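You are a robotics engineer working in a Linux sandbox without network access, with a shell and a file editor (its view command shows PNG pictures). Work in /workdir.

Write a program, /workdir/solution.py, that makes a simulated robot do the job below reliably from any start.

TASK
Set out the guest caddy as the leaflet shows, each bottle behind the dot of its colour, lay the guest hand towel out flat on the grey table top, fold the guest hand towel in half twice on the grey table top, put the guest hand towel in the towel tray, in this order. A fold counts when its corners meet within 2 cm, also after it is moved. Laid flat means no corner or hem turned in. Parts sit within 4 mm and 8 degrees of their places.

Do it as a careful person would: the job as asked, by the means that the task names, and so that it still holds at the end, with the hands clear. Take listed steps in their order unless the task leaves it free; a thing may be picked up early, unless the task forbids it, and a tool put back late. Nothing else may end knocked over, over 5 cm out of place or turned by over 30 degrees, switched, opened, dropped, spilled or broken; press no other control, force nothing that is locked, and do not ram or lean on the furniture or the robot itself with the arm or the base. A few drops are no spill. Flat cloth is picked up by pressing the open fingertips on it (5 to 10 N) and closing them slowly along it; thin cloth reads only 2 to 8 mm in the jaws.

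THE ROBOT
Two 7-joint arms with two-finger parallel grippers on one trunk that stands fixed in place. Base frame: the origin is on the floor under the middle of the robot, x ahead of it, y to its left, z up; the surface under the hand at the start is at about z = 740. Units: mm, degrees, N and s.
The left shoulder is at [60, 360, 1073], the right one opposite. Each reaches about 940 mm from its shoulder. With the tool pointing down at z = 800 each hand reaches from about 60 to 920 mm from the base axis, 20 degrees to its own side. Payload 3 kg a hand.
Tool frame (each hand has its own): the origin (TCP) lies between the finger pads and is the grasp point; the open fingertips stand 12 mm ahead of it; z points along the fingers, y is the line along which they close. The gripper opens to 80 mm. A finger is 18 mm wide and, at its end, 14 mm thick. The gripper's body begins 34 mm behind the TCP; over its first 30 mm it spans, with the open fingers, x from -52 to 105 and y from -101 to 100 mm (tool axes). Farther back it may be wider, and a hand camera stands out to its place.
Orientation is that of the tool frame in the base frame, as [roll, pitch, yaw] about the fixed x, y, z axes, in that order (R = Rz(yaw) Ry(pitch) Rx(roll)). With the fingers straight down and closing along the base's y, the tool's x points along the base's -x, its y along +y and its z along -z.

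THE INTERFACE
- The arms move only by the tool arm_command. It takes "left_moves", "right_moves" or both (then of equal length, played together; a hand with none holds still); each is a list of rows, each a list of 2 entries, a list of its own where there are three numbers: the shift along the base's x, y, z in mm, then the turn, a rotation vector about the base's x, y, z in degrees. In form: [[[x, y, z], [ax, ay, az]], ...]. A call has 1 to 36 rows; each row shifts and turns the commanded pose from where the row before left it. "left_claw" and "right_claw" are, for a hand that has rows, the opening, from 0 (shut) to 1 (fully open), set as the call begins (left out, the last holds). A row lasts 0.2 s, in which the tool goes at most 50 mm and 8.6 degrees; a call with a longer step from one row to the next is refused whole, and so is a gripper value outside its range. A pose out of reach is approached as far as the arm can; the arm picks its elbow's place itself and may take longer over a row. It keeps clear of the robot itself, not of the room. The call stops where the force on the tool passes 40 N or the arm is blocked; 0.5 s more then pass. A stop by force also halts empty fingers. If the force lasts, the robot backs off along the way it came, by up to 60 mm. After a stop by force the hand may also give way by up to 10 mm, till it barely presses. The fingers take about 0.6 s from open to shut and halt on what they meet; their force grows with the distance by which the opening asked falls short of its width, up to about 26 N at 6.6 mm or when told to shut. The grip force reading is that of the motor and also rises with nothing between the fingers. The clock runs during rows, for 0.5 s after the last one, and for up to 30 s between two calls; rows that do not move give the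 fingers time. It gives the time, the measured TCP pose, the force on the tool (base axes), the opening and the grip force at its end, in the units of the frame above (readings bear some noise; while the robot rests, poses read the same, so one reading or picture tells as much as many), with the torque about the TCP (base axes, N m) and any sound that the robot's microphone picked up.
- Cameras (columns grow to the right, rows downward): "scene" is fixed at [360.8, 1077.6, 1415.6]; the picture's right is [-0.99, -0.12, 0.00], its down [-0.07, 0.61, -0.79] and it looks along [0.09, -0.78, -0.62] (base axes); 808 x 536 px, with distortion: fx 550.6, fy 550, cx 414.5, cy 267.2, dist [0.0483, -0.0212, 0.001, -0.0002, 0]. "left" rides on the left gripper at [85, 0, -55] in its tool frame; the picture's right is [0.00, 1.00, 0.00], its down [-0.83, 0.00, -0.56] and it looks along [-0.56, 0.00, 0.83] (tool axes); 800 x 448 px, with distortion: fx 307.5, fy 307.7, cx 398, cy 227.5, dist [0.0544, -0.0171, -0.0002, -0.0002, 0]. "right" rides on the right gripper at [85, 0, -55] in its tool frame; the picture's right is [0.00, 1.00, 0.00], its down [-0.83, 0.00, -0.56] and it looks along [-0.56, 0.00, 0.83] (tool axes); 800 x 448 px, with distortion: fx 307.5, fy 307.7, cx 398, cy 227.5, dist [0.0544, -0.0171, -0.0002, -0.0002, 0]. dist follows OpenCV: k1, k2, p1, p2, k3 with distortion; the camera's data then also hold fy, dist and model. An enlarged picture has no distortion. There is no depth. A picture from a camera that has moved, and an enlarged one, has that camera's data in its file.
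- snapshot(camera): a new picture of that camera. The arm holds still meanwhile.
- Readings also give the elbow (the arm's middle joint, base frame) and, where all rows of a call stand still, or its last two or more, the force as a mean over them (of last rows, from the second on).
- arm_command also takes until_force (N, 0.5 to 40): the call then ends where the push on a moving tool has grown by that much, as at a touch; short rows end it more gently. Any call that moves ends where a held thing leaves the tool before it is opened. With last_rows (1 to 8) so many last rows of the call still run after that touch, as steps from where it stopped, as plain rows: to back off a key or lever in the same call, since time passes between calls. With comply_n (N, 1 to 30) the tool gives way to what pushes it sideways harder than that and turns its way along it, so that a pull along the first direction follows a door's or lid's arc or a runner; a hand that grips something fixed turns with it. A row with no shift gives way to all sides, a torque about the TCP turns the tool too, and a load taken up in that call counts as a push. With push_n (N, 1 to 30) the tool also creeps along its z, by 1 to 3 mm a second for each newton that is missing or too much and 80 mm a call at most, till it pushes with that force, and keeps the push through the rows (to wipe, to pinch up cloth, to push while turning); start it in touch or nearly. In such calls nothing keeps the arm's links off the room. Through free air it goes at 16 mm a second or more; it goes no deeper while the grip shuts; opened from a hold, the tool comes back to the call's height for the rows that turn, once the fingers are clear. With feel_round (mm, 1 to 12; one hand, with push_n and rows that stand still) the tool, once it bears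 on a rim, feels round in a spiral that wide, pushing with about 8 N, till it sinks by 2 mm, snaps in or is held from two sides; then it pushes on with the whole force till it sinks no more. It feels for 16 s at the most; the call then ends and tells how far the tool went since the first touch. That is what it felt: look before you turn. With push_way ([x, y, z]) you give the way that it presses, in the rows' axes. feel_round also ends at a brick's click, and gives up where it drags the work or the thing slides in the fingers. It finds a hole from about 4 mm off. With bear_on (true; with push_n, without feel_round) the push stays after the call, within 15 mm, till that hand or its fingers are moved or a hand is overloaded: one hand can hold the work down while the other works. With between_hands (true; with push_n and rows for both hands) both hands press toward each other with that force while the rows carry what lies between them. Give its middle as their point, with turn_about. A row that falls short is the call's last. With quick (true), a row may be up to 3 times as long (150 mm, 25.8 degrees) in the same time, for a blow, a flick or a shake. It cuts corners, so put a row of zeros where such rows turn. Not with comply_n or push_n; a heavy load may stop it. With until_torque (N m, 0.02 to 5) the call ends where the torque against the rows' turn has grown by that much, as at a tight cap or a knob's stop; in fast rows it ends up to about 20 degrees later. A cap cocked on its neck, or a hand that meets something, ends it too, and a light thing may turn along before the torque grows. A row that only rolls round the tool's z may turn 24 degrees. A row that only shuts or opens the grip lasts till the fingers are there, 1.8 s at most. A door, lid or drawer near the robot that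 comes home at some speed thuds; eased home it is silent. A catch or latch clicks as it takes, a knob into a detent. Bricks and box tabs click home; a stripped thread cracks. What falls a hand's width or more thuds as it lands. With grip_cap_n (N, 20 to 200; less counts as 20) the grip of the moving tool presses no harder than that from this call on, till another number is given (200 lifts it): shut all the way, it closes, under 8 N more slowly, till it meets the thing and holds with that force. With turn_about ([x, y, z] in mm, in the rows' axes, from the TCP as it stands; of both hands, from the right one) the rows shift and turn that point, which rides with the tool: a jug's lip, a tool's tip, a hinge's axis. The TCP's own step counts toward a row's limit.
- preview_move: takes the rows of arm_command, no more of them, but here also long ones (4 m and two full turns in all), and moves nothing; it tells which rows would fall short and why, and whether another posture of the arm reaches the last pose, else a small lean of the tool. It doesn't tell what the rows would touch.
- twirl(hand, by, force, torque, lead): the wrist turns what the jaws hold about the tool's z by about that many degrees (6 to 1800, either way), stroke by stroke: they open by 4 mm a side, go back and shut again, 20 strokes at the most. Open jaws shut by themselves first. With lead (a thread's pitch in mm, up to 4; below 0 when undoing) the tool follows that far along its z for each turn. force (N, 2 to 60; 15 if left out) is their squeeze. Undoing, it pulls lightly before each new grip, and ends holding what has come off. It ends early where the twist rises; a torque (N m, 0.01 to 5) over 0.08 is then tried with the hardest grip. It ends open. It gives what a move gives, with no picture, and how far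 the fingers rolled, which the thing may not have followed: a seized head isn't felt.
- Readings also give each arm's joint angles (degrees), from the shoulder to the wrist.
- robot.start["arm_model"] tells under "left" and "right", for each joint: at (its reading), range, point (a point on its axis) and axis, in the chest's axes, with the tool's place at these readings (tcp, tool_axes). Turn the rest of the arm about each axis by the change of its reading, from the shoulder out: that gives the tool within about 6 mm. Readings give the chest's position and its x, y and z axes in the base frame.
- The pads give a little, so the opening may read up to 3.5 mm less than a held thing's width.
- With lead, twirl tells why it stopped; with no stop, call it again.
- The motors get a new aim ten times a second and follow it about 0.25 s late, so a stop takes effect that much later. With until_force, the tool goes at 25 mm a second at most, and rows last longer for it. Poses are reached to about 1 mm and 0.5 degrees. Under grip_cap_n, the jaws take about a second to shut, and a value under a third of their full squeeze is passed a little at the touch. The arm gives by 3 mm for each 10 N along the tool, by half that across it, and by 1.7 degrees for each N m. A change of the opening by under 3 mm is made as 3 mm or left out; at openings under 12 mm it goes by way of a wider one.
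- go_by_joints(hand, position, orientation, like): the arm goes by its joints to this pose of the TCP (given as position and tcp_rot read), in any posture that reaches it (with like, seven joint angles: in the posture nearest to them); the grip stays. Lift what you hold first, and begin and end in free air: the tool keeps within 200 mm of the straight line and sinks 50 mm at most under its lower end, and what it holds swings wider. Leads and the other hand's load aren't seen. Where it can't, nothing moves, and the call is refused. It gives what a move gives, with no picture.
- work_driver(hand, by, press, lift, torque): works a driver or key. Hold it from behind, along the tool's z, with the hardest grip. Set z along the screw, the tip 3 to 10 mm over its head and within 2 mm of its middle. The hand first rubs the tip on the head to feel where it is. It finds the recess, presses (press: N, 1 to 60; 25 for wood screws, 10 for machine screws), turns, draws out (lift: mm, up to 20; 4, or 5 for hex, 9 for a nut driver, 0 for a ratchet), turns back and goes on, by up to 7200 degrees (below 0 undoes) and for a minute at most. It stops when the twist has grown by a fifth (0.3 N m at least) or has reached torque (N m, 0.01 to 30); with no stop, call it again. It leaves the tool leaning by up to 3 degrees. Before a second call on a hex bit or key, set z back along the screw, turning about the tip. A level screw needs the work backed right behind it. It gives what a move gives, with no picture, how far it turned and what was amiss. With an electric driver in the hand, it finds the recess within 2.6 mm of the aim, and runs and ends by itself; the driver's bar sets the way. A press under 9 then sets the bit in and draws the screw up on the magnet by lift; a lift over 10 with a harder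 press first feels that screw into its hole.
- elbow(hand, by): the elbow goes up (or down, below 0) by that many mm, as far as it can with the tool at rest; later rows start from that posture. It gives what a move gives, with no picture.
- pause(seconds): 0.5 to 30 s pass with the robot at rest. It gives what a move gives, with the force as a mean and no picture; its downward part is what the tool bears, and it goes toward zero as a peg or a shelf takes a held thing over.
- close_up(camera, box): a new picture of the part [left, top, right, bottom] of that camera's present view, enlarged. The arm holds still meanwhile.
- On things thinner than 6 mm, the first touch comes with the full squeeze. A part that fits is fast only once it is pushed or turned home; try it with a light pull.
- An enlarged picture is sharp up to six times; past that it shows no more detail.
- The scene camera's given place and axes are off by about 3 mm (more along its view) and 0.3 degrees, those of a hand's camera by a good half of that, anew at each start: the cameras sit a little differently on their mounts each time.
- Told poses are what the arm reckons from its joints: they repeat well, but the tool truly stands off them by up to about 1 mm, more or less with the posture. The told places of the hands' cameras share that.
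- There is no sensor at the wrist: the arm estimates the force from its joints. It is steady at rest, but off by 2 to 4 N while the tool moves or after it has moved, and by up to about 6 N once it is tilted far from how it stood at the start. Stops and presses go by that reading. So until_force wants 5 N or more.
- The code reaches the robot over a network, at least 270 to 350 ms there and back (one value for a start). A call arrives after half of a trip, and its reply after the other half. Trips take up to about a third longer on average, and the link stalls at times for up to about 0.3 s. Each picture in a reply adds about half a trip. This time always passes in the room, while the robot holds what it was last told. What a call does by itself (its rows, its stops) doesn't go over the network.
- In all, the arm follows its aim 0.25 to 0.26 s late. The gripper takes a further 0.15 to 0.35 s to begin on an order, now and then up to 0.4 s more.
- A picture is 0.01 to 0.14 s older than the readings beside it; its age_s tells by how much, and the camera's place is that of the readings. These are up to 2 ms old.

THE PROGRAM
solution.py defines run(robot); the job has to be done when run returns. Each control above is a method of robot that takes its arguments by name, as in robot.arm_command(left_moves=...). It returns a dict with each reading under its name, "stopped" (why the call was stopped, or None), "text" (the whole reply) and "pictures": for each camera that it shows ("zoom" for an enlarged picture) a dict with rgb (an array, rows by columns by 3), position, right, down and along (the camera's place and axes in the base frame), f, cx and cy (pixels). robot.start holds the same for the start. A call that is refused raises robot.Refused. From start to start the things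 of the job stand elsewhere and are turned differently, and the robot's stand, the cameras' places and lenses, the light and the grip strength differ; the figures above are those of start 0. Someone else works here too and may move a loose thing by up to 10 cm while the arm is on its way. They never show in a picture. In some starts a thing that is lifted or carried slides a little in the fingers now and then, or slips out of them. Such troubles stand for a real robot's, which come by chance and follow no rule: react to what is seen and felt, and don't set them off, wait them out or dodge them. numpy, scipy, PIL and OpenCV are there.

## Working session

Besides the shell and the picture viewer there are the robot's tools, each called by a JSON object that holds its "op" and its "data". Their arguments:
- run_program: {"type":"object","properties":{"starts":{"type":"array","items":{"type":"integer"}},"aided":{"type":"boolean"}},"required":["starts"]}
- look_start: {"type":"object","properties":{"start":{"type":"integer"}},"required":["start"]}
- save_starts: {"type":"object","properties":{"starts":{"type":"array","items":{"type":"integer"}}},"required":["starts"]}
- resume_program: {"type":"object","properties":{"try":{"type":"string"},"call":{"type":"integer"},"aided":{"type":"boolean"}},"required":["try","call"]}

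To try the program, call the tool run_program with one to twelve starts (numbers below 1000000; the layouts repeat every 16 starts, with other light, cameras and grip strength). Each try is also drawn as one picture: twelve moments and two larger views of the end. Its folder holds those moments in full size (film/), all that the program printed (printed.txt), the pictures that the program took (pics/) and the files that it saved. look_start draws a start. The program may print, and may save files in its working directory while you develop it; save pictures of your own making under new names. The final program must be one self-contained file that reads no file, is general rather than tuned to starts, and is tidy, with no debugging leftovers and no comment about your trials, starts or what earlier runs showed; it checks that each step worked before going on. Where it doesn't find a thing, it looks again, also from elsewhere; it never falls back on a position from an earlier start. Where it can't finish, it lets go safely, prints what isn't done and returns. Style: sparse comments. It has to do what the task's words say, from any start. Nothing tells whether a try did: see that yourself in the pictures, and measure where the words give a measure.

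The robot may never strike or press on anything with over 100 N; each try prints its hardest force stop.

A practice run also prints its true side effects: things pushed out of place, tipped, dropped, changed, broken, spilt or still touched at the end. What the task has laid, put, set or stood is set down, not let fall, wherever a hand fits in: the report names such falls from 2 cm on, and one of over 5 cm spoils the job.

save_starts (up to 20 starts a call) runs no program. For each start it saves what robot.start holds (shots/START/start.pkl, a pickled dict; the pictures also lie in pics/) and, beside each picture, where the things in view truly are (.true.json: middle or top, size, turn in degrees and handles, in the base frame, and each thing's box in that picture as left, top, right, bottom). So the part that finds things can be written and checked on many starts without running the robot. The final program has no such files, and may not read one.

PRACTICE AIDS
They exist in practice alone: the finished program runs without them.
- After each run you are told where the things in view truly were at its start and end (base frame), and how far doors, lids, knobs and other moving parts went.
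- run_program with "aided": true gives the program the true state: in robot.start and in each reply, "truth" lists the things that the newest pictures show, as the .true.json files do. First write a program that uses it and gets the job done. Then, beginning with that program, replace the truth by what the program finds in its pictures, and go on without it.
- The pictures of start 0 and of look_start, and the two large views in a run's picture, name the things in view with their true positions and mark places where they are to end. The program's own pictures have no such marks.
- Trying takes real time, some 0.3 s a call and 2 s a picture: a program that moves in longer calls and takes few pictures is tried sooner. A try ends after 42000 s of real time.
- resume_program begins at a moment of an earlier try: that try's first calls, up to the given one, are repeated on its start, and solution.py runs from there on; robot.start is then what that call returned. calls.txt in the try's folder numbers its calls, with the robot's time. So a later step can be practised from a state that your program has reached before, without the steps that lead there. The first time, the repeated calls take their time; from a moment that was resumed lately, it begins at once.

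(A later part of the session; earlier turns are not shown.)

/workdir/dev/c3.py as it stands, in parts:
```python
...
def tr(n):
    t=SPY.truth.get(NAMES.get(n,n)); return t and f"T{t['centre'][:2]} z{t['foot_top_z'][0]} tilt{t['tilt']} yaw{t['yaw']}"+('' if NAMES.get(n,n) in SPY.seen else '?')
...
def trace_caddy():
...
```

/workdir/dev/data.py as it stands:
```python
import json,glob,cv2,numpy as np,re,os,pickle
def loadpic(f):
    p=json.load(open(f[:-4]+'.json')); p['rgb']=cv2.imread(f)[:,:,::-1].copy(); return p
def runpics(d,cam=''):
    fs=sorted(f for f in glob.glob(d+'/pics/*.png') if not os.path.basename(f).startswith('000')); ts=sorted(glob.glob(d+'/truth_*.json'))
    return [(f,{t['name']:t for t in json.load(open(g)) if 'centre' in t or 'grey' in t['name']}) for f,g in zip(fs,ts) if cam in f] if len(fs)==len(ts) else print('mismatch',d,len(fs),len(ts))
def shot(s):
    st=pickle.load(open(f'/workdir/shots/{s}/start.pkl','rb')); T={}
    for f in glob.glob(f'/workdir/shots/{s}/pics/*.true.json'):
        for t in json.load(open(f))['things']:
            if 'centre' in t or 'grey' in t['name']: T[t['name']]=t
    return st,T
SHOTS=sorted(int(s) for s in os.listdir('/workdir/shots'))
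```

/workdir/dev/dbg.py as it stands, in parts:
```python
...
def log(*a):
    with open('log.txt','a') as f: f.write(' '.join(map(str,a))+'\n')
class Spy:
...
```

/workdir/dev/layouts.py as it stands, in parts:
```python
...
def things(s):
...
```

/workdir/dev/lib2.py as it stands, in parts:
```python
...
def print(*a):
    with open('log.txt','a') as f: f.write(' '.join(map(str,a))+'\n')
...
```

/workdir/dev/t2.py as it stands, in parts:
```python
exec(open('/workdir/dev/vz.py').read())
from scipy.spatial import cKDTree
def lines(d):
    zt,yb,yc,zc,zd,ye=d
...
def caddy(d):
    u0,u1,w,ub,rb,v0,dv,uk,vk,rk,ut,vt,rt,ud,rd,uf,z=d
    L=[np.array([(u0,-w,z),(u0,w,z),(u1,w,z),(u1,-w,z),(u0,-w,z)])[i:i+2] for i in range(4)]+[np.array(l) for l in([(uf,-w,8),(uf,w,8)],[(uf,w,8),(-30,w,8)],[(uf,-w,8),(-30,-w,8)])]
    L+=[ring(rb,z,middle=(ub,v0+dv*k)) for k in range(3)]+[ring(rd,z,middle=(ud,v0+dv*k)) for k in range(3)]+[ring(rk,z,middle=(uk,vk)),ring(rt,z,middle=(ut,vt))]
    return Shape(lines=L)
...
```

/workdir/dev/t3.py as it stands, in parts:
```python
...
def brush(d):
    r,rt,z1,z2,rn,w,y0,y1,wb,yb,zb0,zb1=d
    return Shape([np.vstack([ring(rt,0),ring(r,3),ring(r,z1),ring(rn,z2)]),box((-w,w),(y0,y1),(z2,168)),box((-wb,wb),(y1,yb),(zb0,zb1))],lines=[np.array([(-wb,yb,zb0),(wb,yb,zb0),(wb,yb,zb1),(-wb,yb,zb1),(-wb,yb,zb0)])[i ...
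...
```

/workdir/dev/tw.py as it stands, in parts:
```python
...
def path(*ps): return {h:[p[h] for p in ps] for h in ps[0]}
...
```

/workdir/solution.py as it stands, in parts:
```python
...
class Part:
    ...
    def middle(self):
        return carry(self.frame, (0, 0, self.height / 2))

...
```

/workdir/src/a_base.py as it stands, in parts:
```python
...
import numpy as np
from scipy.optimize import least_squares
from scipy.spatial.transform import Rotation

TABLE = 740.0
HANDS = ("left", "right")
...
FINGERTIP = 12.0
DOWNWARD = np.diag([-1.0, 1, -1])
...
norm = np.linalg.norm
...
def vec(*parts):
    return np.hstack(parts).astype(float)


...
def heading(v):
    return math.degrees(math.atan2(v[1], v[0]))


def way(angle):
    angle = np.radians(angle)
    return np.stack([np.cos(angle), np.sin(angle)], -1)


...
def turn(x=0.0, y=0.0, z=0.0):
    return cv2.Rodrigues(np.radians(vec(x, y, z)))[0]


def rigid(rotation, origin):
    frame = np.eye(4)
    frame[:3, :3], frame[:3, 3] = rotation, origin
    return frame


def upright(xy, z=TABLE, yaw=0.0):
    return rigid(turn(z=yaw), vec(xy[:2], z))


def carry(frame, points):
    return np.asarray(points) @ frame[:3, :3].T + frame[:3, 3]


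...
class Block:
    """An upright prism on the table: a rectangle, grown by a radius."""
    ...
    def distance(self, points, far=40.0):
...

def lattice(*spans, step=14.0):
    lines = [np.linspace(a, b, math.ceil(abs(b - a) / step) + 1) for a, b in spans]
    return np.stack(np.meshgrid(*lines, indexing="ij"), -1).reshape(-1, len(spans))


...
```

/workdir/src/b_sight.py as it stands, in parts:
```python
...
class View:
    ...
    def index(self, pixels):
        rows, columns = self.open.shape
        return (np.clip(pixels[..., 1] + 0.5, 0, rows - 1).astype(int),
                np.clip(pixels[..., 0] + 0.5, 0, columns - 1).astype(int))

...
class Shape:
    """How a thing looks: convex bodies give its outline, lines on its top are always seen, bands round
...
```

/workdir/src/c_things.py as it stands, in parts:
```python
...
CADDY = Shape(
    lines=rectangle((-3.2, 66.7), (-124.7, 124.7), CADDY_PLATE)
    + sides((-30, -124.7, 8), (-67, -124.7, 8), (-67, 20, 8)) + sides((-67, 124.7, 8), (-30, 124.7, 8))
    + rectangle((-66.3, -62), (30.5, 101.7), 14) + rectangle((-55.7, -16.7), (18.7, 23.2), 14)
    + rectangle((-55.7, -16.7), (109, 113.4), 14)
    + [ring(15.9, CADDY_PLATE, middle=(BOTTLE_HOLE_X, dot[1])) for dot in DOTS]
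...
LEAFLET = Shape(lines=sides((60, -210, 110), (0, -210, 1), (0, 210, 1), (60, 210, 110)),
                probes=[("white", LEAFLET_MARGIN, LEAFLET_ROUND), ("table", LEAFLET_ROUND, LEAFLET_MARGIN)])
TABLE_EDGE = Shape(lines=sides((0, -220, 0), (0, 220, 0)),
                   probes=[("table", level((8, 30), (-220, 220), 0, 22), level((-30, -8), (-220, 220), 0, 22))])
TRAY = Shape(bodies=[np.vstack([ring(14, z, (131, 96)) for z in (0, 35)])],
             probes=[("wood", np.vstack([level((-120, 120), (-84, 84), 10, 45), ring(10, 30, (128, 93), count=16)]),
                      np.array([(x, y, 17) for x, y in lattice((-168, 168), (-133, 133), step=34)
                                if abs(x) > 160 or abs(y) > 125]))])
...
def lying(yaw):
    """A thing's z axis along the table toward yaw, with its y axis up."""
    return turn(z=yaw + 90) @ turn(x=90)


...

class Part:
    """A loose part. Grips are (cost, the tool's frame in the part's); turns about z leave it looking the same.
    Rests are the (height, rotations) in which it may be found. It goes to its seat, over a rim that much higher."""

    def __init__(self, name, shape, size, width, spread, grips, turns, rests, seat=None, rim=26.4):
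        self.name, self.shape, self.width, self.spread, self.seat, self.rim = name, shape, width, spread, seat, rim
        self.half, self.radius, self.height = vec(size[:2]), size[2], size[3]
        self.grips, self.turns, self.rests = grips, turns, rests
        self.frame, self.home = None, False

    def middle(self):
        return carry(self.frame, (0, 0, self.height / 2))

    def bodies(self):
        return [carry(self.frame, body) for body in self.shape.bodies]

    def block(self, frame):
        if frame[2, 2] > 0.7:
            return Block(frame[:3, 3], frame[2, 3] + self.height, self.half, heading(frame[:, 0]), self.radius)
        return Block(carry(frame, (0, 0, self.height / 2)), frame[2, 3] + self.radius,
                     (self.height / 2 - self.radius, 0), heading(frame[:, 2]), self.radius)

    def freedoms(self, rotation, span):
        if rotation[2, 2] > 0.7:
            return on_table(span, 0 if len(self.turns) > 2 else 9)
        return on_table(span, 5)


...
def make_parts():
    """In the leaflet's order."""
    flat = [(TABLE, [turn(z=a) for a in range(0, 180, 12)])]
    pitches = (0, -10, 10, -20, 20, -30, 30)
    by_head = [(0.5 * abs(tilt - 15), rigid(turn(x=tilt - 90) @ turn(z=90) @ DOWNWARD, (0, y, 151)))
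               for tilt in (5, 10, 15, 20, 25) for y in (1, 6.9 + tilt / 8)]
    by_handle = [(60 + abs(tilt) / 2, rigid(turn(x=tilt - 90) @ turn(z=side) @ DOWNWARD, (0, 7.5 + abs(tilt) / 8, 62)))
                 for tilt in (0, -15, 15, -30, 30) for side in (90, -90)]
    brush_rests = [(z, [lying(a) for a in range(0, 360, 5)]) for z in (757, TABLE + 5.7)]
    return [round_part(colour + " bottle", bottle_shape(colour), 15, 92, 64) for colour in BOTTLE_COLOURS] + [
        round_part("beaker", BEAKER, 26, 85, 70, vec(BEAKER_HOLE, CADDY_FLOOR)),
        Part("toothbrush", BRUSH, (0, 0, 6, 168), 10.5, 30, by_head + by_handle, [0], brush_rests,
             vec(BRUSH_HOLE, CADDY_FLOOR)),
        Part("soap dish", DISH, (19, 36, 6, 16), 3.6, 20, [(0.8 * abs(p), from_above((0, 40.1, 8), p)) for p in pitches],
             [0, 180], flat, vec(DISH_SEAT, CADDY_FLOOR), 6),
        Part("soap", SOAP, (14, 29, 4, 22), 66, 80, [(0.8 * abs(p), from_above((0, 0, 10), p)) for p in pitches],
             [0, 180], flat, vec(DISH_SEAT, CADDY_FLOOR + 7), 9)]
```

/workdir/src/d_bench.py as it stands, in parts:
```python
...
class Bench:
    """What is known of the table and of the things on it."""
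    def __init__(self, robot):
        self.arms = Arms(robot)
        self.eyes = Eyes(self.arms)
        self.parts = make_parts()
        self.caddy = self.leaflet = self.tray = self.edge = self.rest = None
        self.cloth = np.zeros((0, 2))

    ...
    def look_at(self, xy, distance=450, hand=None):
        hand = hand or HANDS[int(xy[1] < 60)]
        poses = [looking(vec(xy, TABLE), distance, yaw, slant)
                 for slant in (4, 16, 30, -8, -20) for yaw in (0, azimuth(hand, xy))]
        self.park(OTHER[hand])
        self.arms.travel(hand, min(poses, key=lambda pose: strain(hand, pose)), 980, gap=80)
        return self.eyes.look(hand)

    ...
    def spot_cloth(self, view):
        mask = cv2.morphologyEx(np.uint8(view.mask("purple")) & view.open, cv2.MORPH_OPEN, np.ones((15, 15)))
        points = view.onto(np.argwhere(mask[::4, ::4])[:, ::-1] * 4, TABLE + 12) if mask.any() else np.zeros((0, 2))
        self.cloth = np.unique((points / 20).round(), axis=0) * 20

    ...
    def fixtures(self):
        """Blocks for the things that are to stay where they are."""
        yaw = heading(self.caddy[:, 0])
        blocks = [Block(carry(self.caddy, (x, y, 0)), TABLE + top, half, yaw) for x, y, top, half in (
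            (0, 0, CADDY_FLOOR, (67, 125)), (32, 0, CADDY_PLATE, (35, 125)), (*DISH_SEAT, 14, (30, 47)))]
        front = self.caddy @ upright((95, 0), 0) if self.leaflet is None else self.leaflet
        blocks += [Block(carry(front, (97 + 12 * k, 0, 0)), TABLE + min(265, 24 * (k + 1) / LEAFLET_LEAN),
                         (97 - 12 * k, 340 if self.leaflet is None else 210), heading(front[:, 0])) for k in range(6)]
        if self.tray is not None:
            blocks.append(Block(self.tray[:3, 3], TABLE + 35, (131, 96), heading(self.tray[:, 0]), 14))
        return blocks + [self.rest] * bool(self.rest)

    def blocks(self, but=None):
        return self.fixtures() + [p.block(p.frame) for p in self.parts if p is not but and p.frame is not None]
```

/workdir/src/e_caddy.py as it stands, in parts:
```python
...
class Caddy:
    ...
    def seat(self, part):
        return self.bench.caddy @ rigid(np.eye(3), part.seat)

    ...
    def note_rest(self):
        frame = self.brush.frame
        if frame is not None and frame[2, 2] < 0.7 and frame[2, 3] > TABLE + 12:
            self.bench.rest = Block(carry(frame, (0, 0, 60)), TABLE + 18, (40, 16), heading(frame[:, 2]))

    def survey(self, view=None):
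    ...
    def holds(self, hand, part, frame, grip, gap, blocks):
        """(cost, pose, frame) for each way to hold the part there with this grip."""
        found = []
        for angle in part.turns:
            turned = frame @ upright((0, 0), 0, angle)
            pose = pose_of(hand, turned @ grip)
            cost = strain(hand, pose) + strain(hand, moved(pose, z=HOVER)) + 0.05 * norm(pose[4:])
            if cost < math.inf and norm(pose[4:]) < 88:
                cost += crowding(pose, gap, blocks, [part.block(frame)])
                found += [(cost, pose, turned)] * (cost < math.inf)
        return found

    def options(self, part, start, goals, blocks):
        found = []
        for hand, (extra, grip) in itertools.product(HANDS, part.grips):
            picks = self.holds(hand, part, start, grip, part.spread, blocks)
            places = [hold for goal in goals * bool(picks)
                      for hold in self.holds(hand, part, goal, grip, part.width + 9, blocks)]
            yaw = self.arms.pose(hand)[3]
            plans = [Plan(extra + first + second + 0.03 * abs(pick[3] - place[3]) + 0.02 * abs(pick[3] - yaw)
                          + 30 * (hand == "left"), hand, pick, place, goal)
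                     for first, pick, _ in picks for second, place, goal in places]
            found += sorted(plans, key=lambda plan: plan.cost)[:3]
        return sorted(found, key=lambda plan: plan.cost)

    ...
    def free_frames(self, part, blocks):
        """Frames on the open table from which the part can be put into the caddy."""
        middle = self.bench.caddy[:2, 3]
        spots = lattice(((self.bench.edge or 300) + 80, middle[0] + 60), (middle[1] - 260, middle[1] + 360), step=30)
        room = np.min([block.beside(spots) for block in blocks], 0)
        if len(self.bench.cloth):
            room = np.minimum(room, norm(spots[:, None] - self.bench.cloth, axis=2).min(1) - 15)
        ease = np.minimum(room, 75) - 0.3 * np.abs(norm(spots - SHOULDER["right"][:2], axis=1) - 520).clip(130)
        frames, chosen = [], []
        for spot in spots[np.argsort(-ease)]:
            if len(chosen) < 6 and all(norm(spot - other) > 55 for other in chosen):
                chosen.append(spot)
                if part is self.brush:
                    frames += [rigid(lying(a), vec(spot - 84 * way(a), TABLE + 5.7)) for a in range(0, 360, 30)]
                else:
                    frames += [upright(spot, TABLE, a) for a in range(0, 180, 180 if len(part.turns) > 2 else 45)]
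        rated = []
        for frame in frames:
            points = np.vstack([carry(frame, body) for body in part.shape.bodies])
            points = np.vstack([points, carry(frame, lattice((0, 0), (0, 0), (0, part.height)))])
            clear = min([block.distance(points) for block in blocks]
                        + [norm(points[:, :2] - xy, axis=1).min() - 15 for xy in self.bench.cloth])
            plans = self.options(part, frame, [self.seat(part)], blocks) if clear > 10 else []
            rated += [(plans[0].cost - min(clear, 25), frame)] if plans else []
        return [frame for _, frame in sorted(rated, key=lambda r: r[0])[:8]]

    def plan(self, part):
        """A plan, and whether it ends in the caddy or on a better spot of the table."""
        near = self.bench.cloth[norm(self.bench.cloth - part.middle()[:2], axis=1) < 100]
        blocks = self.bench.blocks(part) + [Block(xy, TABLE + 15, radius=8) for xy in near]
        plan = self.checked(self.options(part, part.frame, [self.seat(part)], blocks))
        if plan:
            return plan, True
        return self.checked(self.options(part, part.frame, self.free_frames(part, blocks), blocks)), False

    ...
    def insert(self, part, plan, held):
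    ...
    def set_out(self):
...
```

```bash
cd /workdir; python - <<'E'
p='src/e_caddy.py'; s=open(p).read()
s=s.replace("""                found += [(cost, pose, turned)] * (cost < math.inf)
        return found
""","""                found.append((cost, pose, turned))
        return [hold for hold in found if hold[0] < math.inf]
""")
s=s.replace("""            places = [hold for goal in goals * bool(picks)
                      for hold in self.holds(hand, part, goal, grip, part.width + 9, blocks)]
""","""            if not picks:
                continue
            places = [hold for goal in goals for hold in self.holds(hand, part, goal, grip, part.width + 9, blocks)]
""")
open(p,'w').write(s)
E
cat >> dev/dbg.py <<'E'

def guarded(f):
    def run(robot):
        global SPY
        SPY=Spy(robot)
        try: f(SPY)
        except Exception:
            import traceback; log('CRASH',traceback.format_exc()[-900:])
    return run
E
cat > dev/c4.py <<'E'
@guarded
def run(robot):
    trace_caddy()
    b=Bench(robot); c=Caddy(b); c.set_out(); b.look_at(b.caddy[:2,3]-(10,0),330)
    for p in c.parts:
        t=SPY.truth[NAMES[p.name]]; log('FINAL',p.name,p.home,vec(t['centre'][:2])-SPY.truth['guest caddy']['centre'][:2]-p.seat[:2],tr(p.name))
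E
cat > dev/fake.py <<'E'
# kinematic stand-in: catches Python errors and shows the plans
import sys,copy; sys.path.insert(0,'/workdir/dev')
from data import *
for f in sorted(glob.glob('/workdir/src/*.py')): exec(compile(open(f).read(),f,'exec'))
np.set_printoptions(suppress=True,precision=0,linewidth=200)
from layouts import things
NAMES={'green bottle':'guest shampoo bottle','yellow bottle':'guest conditioner bottle','pink bottle':'guest lotion bottle','beaker':'guest beaker','toothbrush':'guest toothbrush','soap dish':'guest soap dish','soap':'guest soap'}
def truthframe(t):
    if 'brush' in t['name'] and t['tilt']>45:
        e=vec(way(t['yaw']-90),0); return rigid(lying(t['yaw']-90),vec(t['centre'][:2],757)-84*e)
    return upright(t['centre'],t['foot_top_z'][0],t['yaw']+90)
class Fake:
    class Refused(Exception): pass
    def __init__(s,n):
        s.start=shot(n)[0]; s.now={k:v for k,v in s.start.items() if k!='pictures'}; s.T={}; s.t=0; s.F={}; s.held={}
        for k in range(n%16,48,16): s.T.update(things(k))
    def frame(s,h): return rigid(Rotation.from_euler('xyz',s.now[h+'_tcp_rot'],degrees=True).as_matrix(),s.now[h+'_position'])
    def arm_command(s,**k):
        s.now=dict(s.now,stopped=None)
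        for h in HANDS:
            if h+'_moves' not in k: continue
            F=s.frame(h); assert 0<len(k[h+'_moves'])<=36; s.t+=1+.2*len(k[h+'_moves'])
            if h+'_claw' in k:
                assert 0<=k[h+'_claw']<=1; s.now[h+'_finger_gap']=80*k[h+'_claw']; s.held.pop(h,None)
                if k[h+'_claw']==0:
                    s.now[h+'_finger_gap']=4
                    for p in s.parts:
                        if p.name in s.F and p.block(s.F[p.name]).distance(F[None,:3,3])<22 and p is s.cur: s.held[h]=p,np.linalg.inv(F)@s.F[p.name]; s.now[h+'_finger_gap']=p.width
            for d,r in k[h+'_moves']:
                assert norm(d)<=50 and norm(r)<=8.6,(d,r); F=rigid(turn(*r)@F[:3,:3],F[:3,3]+d)
            s.now[h+'_position']=F[:3,3].tolist(); s.now[h+'_tcp_rot']=Rotation.from_matrix(F[:3,:3]).as_euler('xyz',degrees=True).tolist()
            if h in s.held: s.F[s.held[h][0].name]=F@s.held[h][1]
        return s.now
    def preview_move(s,**k): return {'text':'every row is in reach'}
    def snapshot(s,camera):
        p=dict(s.start['pictures'][camera]); F0=rigid(Rotation.from_euler('xyz',s.start[camera+'_tcp_rot'],degrees=True).as_matrix(),s.start[camera+'_position']); M=s.frame(camera)@np.linalg.inv(F0)
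        p['position']=carry(M,p['position'])
        for a in('right','down','along'): p[a]=M[:3,:3]@p[a]
        return {'pictures':{camera:p}}
if __name__=='__main__':
  _fit,_search=fit,search
  for n in map(int,sys.argv[1:]):
    fit,search=_fit,_search
    R=Fake(n); b=Bench(R); R.parts=b.parts; T=R.T; R.F={p.name:truthframe(T[NAMES[p.name]]) for p in b.parts if NAMES[p.name] in T}
    for h in 'right','left': b.spot_cloth(b.eyes.first[h]); cl=b.cloth if h=='right' else np.vstack([cl,b.cloth])
    b.cloth=cl; b.spot_cloth=lambda v:0
    def fit(shape,F,views,fr,about=None):
        for p in b.parts:
            if p.shape is shape: return R.F[p.name],.8
        return F,.8
    def search(shape,views,spots,z,rots,fr,least=0,tries=0):
        if shape is CADDY: return [(.8,1,upright(T['guest caddy']['centre']))]
        if shape is LEAFLET: t=T.get('caddy leaflet'); return [(.8,1,upright(vec(t['centre'][:2])-96.5*way(t['yaw']+90),740,t['yaw']+90))] if t else []
        if shape is TABLE_EDGE: return [(.8,1,upright((T['grey table top']['top'][0]-350,0)))]
        if shape is TRAY: t=T['towel tray']; return [(.8,1,upright(t['centre'],740,t['yaw']+90))]
        return [(.8,1,R.F[p.name]) for p in b.parts if p.shape is shape and p.name in R.F]
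    Shape.matches=lambda *a:1
    c=Caddy(b); f=c.plan; c.read_dots=lambda v:[setattr(p,'seat',vec(36.5,y,8)) for p,y in zip(b.parts,(98,54,10))]
    def plan(p):
        R.cur=p; t0=time.time(); pl,d=f(p)
        if not pl or pl.cost>25 or not d or pl.hand=='left': print('  ',p.name,d,pl and (round(pl.cost),pl.hand,pl.pick,pl.place),round(time.time()-t0))
        return pl,d
    import time; c.plan=plan; print(n); print('  =>',c.set_out(),round(R.t))
E
(python dev/fake.py 0 1 2 3 4 5 6 7 > dev/o1.txt 2>&1 & python dev/fake.py 8 9 10 11 12 13 14 15 > dev/o2.txt 2>&1; wait); cut -c1-200 dev/o1.txt dev/o2.txt | sed 's/array//g; s/  */ /g' | head -120
```

```text
0
 toothbrush False None 2
 soap dish True (41, 'right', ([ 414., -167., 761., 0., 10., 0.]), ([554., -54., 769., 0., 10., 0.])) 0
 soap True (50, 'right', ([391., 13., 763., 142., -8., 6.]), ([554., -94., 778., 0., 10., 0.])) 0
 => ['toothbrush'] 183
1
 soap dish True (42, 'right', ([ 513., -121., 761., -16., 10., -3.]), ([ 654., -254., 769., 0., 10., 0.])) 0
 soap True (43, 'right', ([ 584., -470., 763., -8., 10., -1.]), ([ 654., -294., 778., 0., 10., 0.])) 0
 => [] 218
2
 soap dish True (45, 'right', ([ 459., -120., 761., 78., 2., 10.]), ([ 604., -254., 769., 0., 10., 0.])) 0
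 soap True (43, 'right', ([ 521., -475., 763., 8., 10., 1.]), ([ 604., -294., 778., 0., 10., 0.])) 0
 => [] 235
3
 toothbrush False None 4
 soap dish True (53, 'right', ([ 414., -437., 761., -90., -0., -10.]), ([ 554., -154., 769., 0., 10., 0.])) 0
 soap True (45, 'right', ([ 456., -241., 763., 51., 6., 8.]), ([ 554., -194., 778., 0., 10., 0.])) 0
 => ['toothbrush'] 183
4
 soap dish False None 3
 => ['soap dish'] 206
5
 soap dish True (44, 'right', ([ 434., -395., 760., 42., 0., 0.]), ([ 656., -454., 768., -0., 0., 0.])) 0
 soap True (49, 'right', ([ 628., -355., 763., -69., 4., -9.]), ([ 654., -494., 778., 0., 10., 0.])) 0
 => [] 219
6
 soap dish True (46, 'right', ([ 465., -200., 761., 96., -1., 10.]), ([ 654., -254., 769., 0., 10., 0.])) 0
 soap True (46, 'right', ([ 612., -579., 763., -59., 5., -9.]), ([ 654., -294., 778., 0., 10., 0.])) 0
 => [] 235
7
 soap dish True (45, 'right', ([404., -73., 761., 71., 3., 9.]), ([ 604., -154., 769., 0., 10., 0.])) 0
 soap True (43, 'right', ([ 457., -317., 763., -7., 10., -1.]), ([ 604., -194., 778., 0., 10., 0.])) 0
 => [] 222
8
 soap dish True (42, 'right', ([491., -93., 761., 12., 10., 2.]), ([ 604., -204., 769., 0., 10., 0.])) 0
 soap True (43, 'right', ([ 498., -423., 763., 7., 10., 1.]), ([ 604., -244., 778., 0., 10., 0.])) 0
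 => [] 226
9
 soap dish True (42, 'right', ([ 451., -281., 761., 11., 10., 2.]), ([ 604., -254., 769., 0., 10., 0.])) 0
 soap True (43, 'right', ([ 449., -432., 763., 6., 10., 1.]), ([ 604., -294., 778., 0., 10., 0.])) 0
 => [] 222
10
 soap dish True (46, 'right', ([ 518., -151., 761., 87., 1., 10.]), ([ 654., -254., 769., 0., 10., 0.])) 0
 soap True (45, 'right', ([ 647., -564., 763., 50., 6., 8.]), ([ 654., -294., 778., 0., 10., 0.])) 0
 => [] 232
11
 soap dish True (42, 'right', ([ 492., -202., 761., -23., 9., -4.]), ([ 604., -304., 769., -0., 10., 0.])) 0
 soap True (46, 'right', ([ 612., -633., 763., 72., 3., 10.]), ([ 604., -344., 778., -0., 10., 0.])) 0
 => [] 221
12
 toothbrush False None 3
 soap dish True (46, 'right', ([ 397., -466., 760., 48., 0., 0.]), ([ 556., -154., 768., 0., 0., 0.])) 0
 soap True (46, 'right', ([362., -30., 763., 64., 4., 9.]), ([ 554., -194., 778., 0., 10., 0.])) 0
 => ['toothbrush'] 202
13
 toothbrush False (90, 'left', ([ 241., -310., 766., -265., -1., 15.]), ([400., -48., 754., -0., 15., -0.])) 3
 toothbrush False None 3
 soap dish True (45, 'right', ([251., -57., 760., -11., 0., 0.]), ([ 456., -154., 768., 0., 0., 0.])) 0
 soap True (70, 'right', ([ 302., -397., 765., 1., -30., -1.]), ([ 450., -194., 780., 180., 30., -0.])) 0
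 => ['toothbrush'] 223
14
 toothbrush False (101, 'left', ([ 287., -281., 766., -270., 0., 15.]), ([260., 87., 754., 30., 13., 8.])) 3
 toothbrush False None 3
 soap dish True (47, 'right', ([320., -38., 761., 123., -5., 8.]), ([ 504., -104., 769., 0., 10., 0.])) 0
 soap True (52, 'right', ([ 344., -167., 763., 184., -10., -1.]), ([ 504., -144., 778., 0., 10., 0.])) 0
 => ['toothbrush'] 254
15
 toothbrush False None 3
 soap dish True (42, 'right', ([421., -60., 761., -6., 10., -1.]), ([ 604., -204., 769., 0., 10., 0.])) 0
 soap True (44, 'right', ([ 489., -343., 763., 14., 10., 2.]), ([ 604., -244., 778., 0., 10., 0.])) 0
 => ['toothbrush'] 176
```

```bash
cd /workdir; python - <<'E'
p='src/c_things.py'; s=open(p).read()
old=s[s.index('    by_head = '):s.index('    brush_rests')]
new='''    by_head = [(0.5 * abs(tilt - 15) + 8 * low, along_brush(151, tilt, 90, low))
               for tilt in (0, 5, 10, 15, 20, 25) for low in (False, True)]
    by_handle = [(60 + abs(tilt) / 2, along_brush(62, tilt, side, True))
                 for tilt in (0, -15, 15, -30, 30) for side in (90, -90)]
'''
s=s.replace(old,new)
s=s.replace('''class Part:''','''def along_brush(where, tilt, side, low):
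    """A grip from the side of the bristles; a low one leaves room for the table under the brush."""
    rotation = turn(x=tilt - 90) @ turn(z=side) @ DOWNWARD
    reach = FINGERTIP * abs(rotation[1, 2]) + 9 * abs(rotation[1, 0])
    return rigid(rotation, (0, reach - 4.7 if low else 1, where))


class Part:''')
open(p,'w').write(s)
p='src/d_bench.py'; s=open(p).read()
s=s.replace("self.caddy = self.leaflet = self.tray = self.edge = self.rest = None\n","self.caddy = self.leaflet = self.tray = self.edge = None\n        self.rest = []\n")
s=s.replace("return blocks + [self.rest] * bool(self.rest)","return blocks + self.rest")
open(p,'w').write(s)
p='src/e_caddy.py'; s=open(p).read()
s=s.replace("""            self.bench.rest = Block(carry(frame, (0, 0, 60)), TABLE + 18, (40, 16), heading(frame[:, 2]))
""","""            self.bench.rest = [Block(carry(frame, (0, 0, z)), TABLE + top, (half, 16), heading(frame[:, 2]))
                               for z, top, half in ((60, 6, 40), (27, 18, 7), (93, 18, 7))]
""")
open(p,'w').write(s)
E
sed -i 's/pl.cost>25/pl.cost>55/' dev/fake.py; (python dev/fake.py 0 3 12 > dev/o1.txt 2>&1 & python dev/fake.py 13 14 15 > dev/o2.txt 2>&1; wait); cut -c1-200 dev/o1.txt dev/o2.txt | sed 's/array//g; s/  */ /g' | head -120
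```

```text
0
 toothbrush False (80, 'right', ([ 329., -184., 766., 84., -2., -15.]), ([ 624., -398., 755., 90., -0., -15.])) 3
 toothbrush False None 3
 => ['toothbrush'] 211
3
 toothbrush False (83, 'right', ([ 344., -256., 766., 55., -9., -12.]), ([379., 119., 755., 60., -8., -13.])) 4
 toothbrush False None 4
 => ['toothbrush'] 209
12
 toothbrush False (84, 'right', ([ 338., -233., 766., 67., -6., -14.]), ([379., 119., 755., 60., -8., -13.])) 2
 toothbrush False None 2
 => ['toothbrush'] 228
13
 toothbrush False (78, 'left', ([ 241., -310., 765., -265., -0., 5.]), ([400., -48., 754., -0., 5., -0.])) 4
 toothbrush False None 3
 soap True (70, 'right', ([ 302., -397., 765., 1., -30., -1.]), ([ 450., -194., 780., 180., 30., -0.])) 0
 => ['toothbrush'] 222
14
 toothbrush False (91, 'right', ([ 287., -192., 767., 90., 0., -30.]), ([318., 142., 756., 90., -0., -30.])) 2
 toothbrush False None 2
 => ['toothbrush'] 234
15
 toothbrush False (80, 'right', ([ 394., -321., 766., 68., -6., -14.]), ([ 429., -551., 755., 60., -8., -13.])) 3
 toothbrush False None 3
 => ['toothbrush'] 202
```

```bash
cd /workdir; python - <<'E'
p='src/a_base.py'; s=open(p).read()
s=s.replace('''def lattice(''','''class Heap(Block):
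    """Discs round these spots."""

    def __init__(self, spots, top, radius):
        super().__init__((0, 0), top, radius=radius)
        self.spots = cKDTree(spots)

    def beside(self, xy):
        return self.spots.query(xy)[0] - self.radius


def lattice(''')
s=s.replace("from scipy.optimize import least_squares\n","from scipy.spatial import cKDTree\n")
open(p,'w').write(s)
p='src/d_bench.py'; s=open(p).read()
s=s.replace("""        return self.fixtures() + [p.block(p.frame) for p in self.parts if p is not but and p.frame is not None]
""","""        return self.fixtures() + [p.block(p.frame) for p in self.parts if p is not but and p.frame is not None]
""")
open(p,'w').write(s)
p='src/e_caddy.py'; s=open(p).read()
s=s.replace("""        if len(self.bench.cloth):
            room = np.minimum(room, norm(spots[:, None] - self.bench.cloth, axis=2).min(1) - 15)
""","")
s=s.replace("""            clear = min([block.distance(points) for block in blocks]
                        + [norm(points[:, :2] - xy, axis=1).min() - 15 for xy in self.bench.cloth])
""","""            clear = min(block.distance(points) for block in blocks)
""")
s=s.replace("""        near = self.bench.cloth[norm(self.bench.cloth - part.middle()[:2], axis=1) < 100]
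        blocks = self.bench.blocks(part) + [Block(xy, TABLE + 15, radius=8) for xy in near]
""","""        blocks = self.bench.blocks(part) + [Heap(self.bench.cloth, TABLE + 20, 9)]
""")
open(p,'w').write(s)
p='dev/fake.py'; s=open(p).read()
s=s.replace("if h in s.held: s.F[s.held[h][0].name]=F@s.held[h][1]","if h in s.held:\n                G=F@s.held[h][1]; G[2,3]=max(G[2,3],745.7 if G[2,2]<.7 else 740); s.F[s.held[h][0].name]=G")
open(p,'w').write(s)
E
(python dev/fake.py 0 3 12 > dev/o1.txt 2>&1 & python dev/fake.py 13 14 15 > dev/o2.txt 2>&1; wait); cut -c1-200 dev/o1.txt dev/o2.txt | sed 's/array//g; s/  */ /g' | head -60;  cat src/*.py dev/dbg.py dev/c3.py dev/c4.py > solution.py
```

```text
0
 toothbrush False (80, 'right', ([ 329., -184., 766., 84., -2., -15.]), ([ 624., -398., 755., 90., -0., -15.])) 3
 => [] 258
3
 toothbrush False (83, 'right', ([ 344., -256., 766., 55., -9., -12.]), ([379., 119., 755., 60., -8., -13.])) 4
 => [] 256
12
 toothbrush False (84, 'right', ([ 338., -233., 766., 67., -6., -14.]), ([379., 119., 755., 60., -8., -13.])) 3
 => [] 276
13
 toothbrush False (97, 'left', ([ 241., -310., 765., -265., -0., 5.]), ([210., 37., 754., 30., 4., 2.])) 3
 soap True (70, 'right', ([ 302., -397., 765., 1., -30., -1.]), ([ 450., -194., 780., 180., 30., -0.])) 0
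 => [] 271
14
 toothbrush False (91, 'right', ([ 287., -192., 767., 90., 0., -30.]), ([318., 142., 756., 90., -0., -30.])) 3
 => [] 282
15
 toothbrush False (80, 'right', ([ 394., -321., 766., 68., -6., -14.]), ([ 429., -551., 755., 60., -8., -13.])) 3
 => [] 250
```

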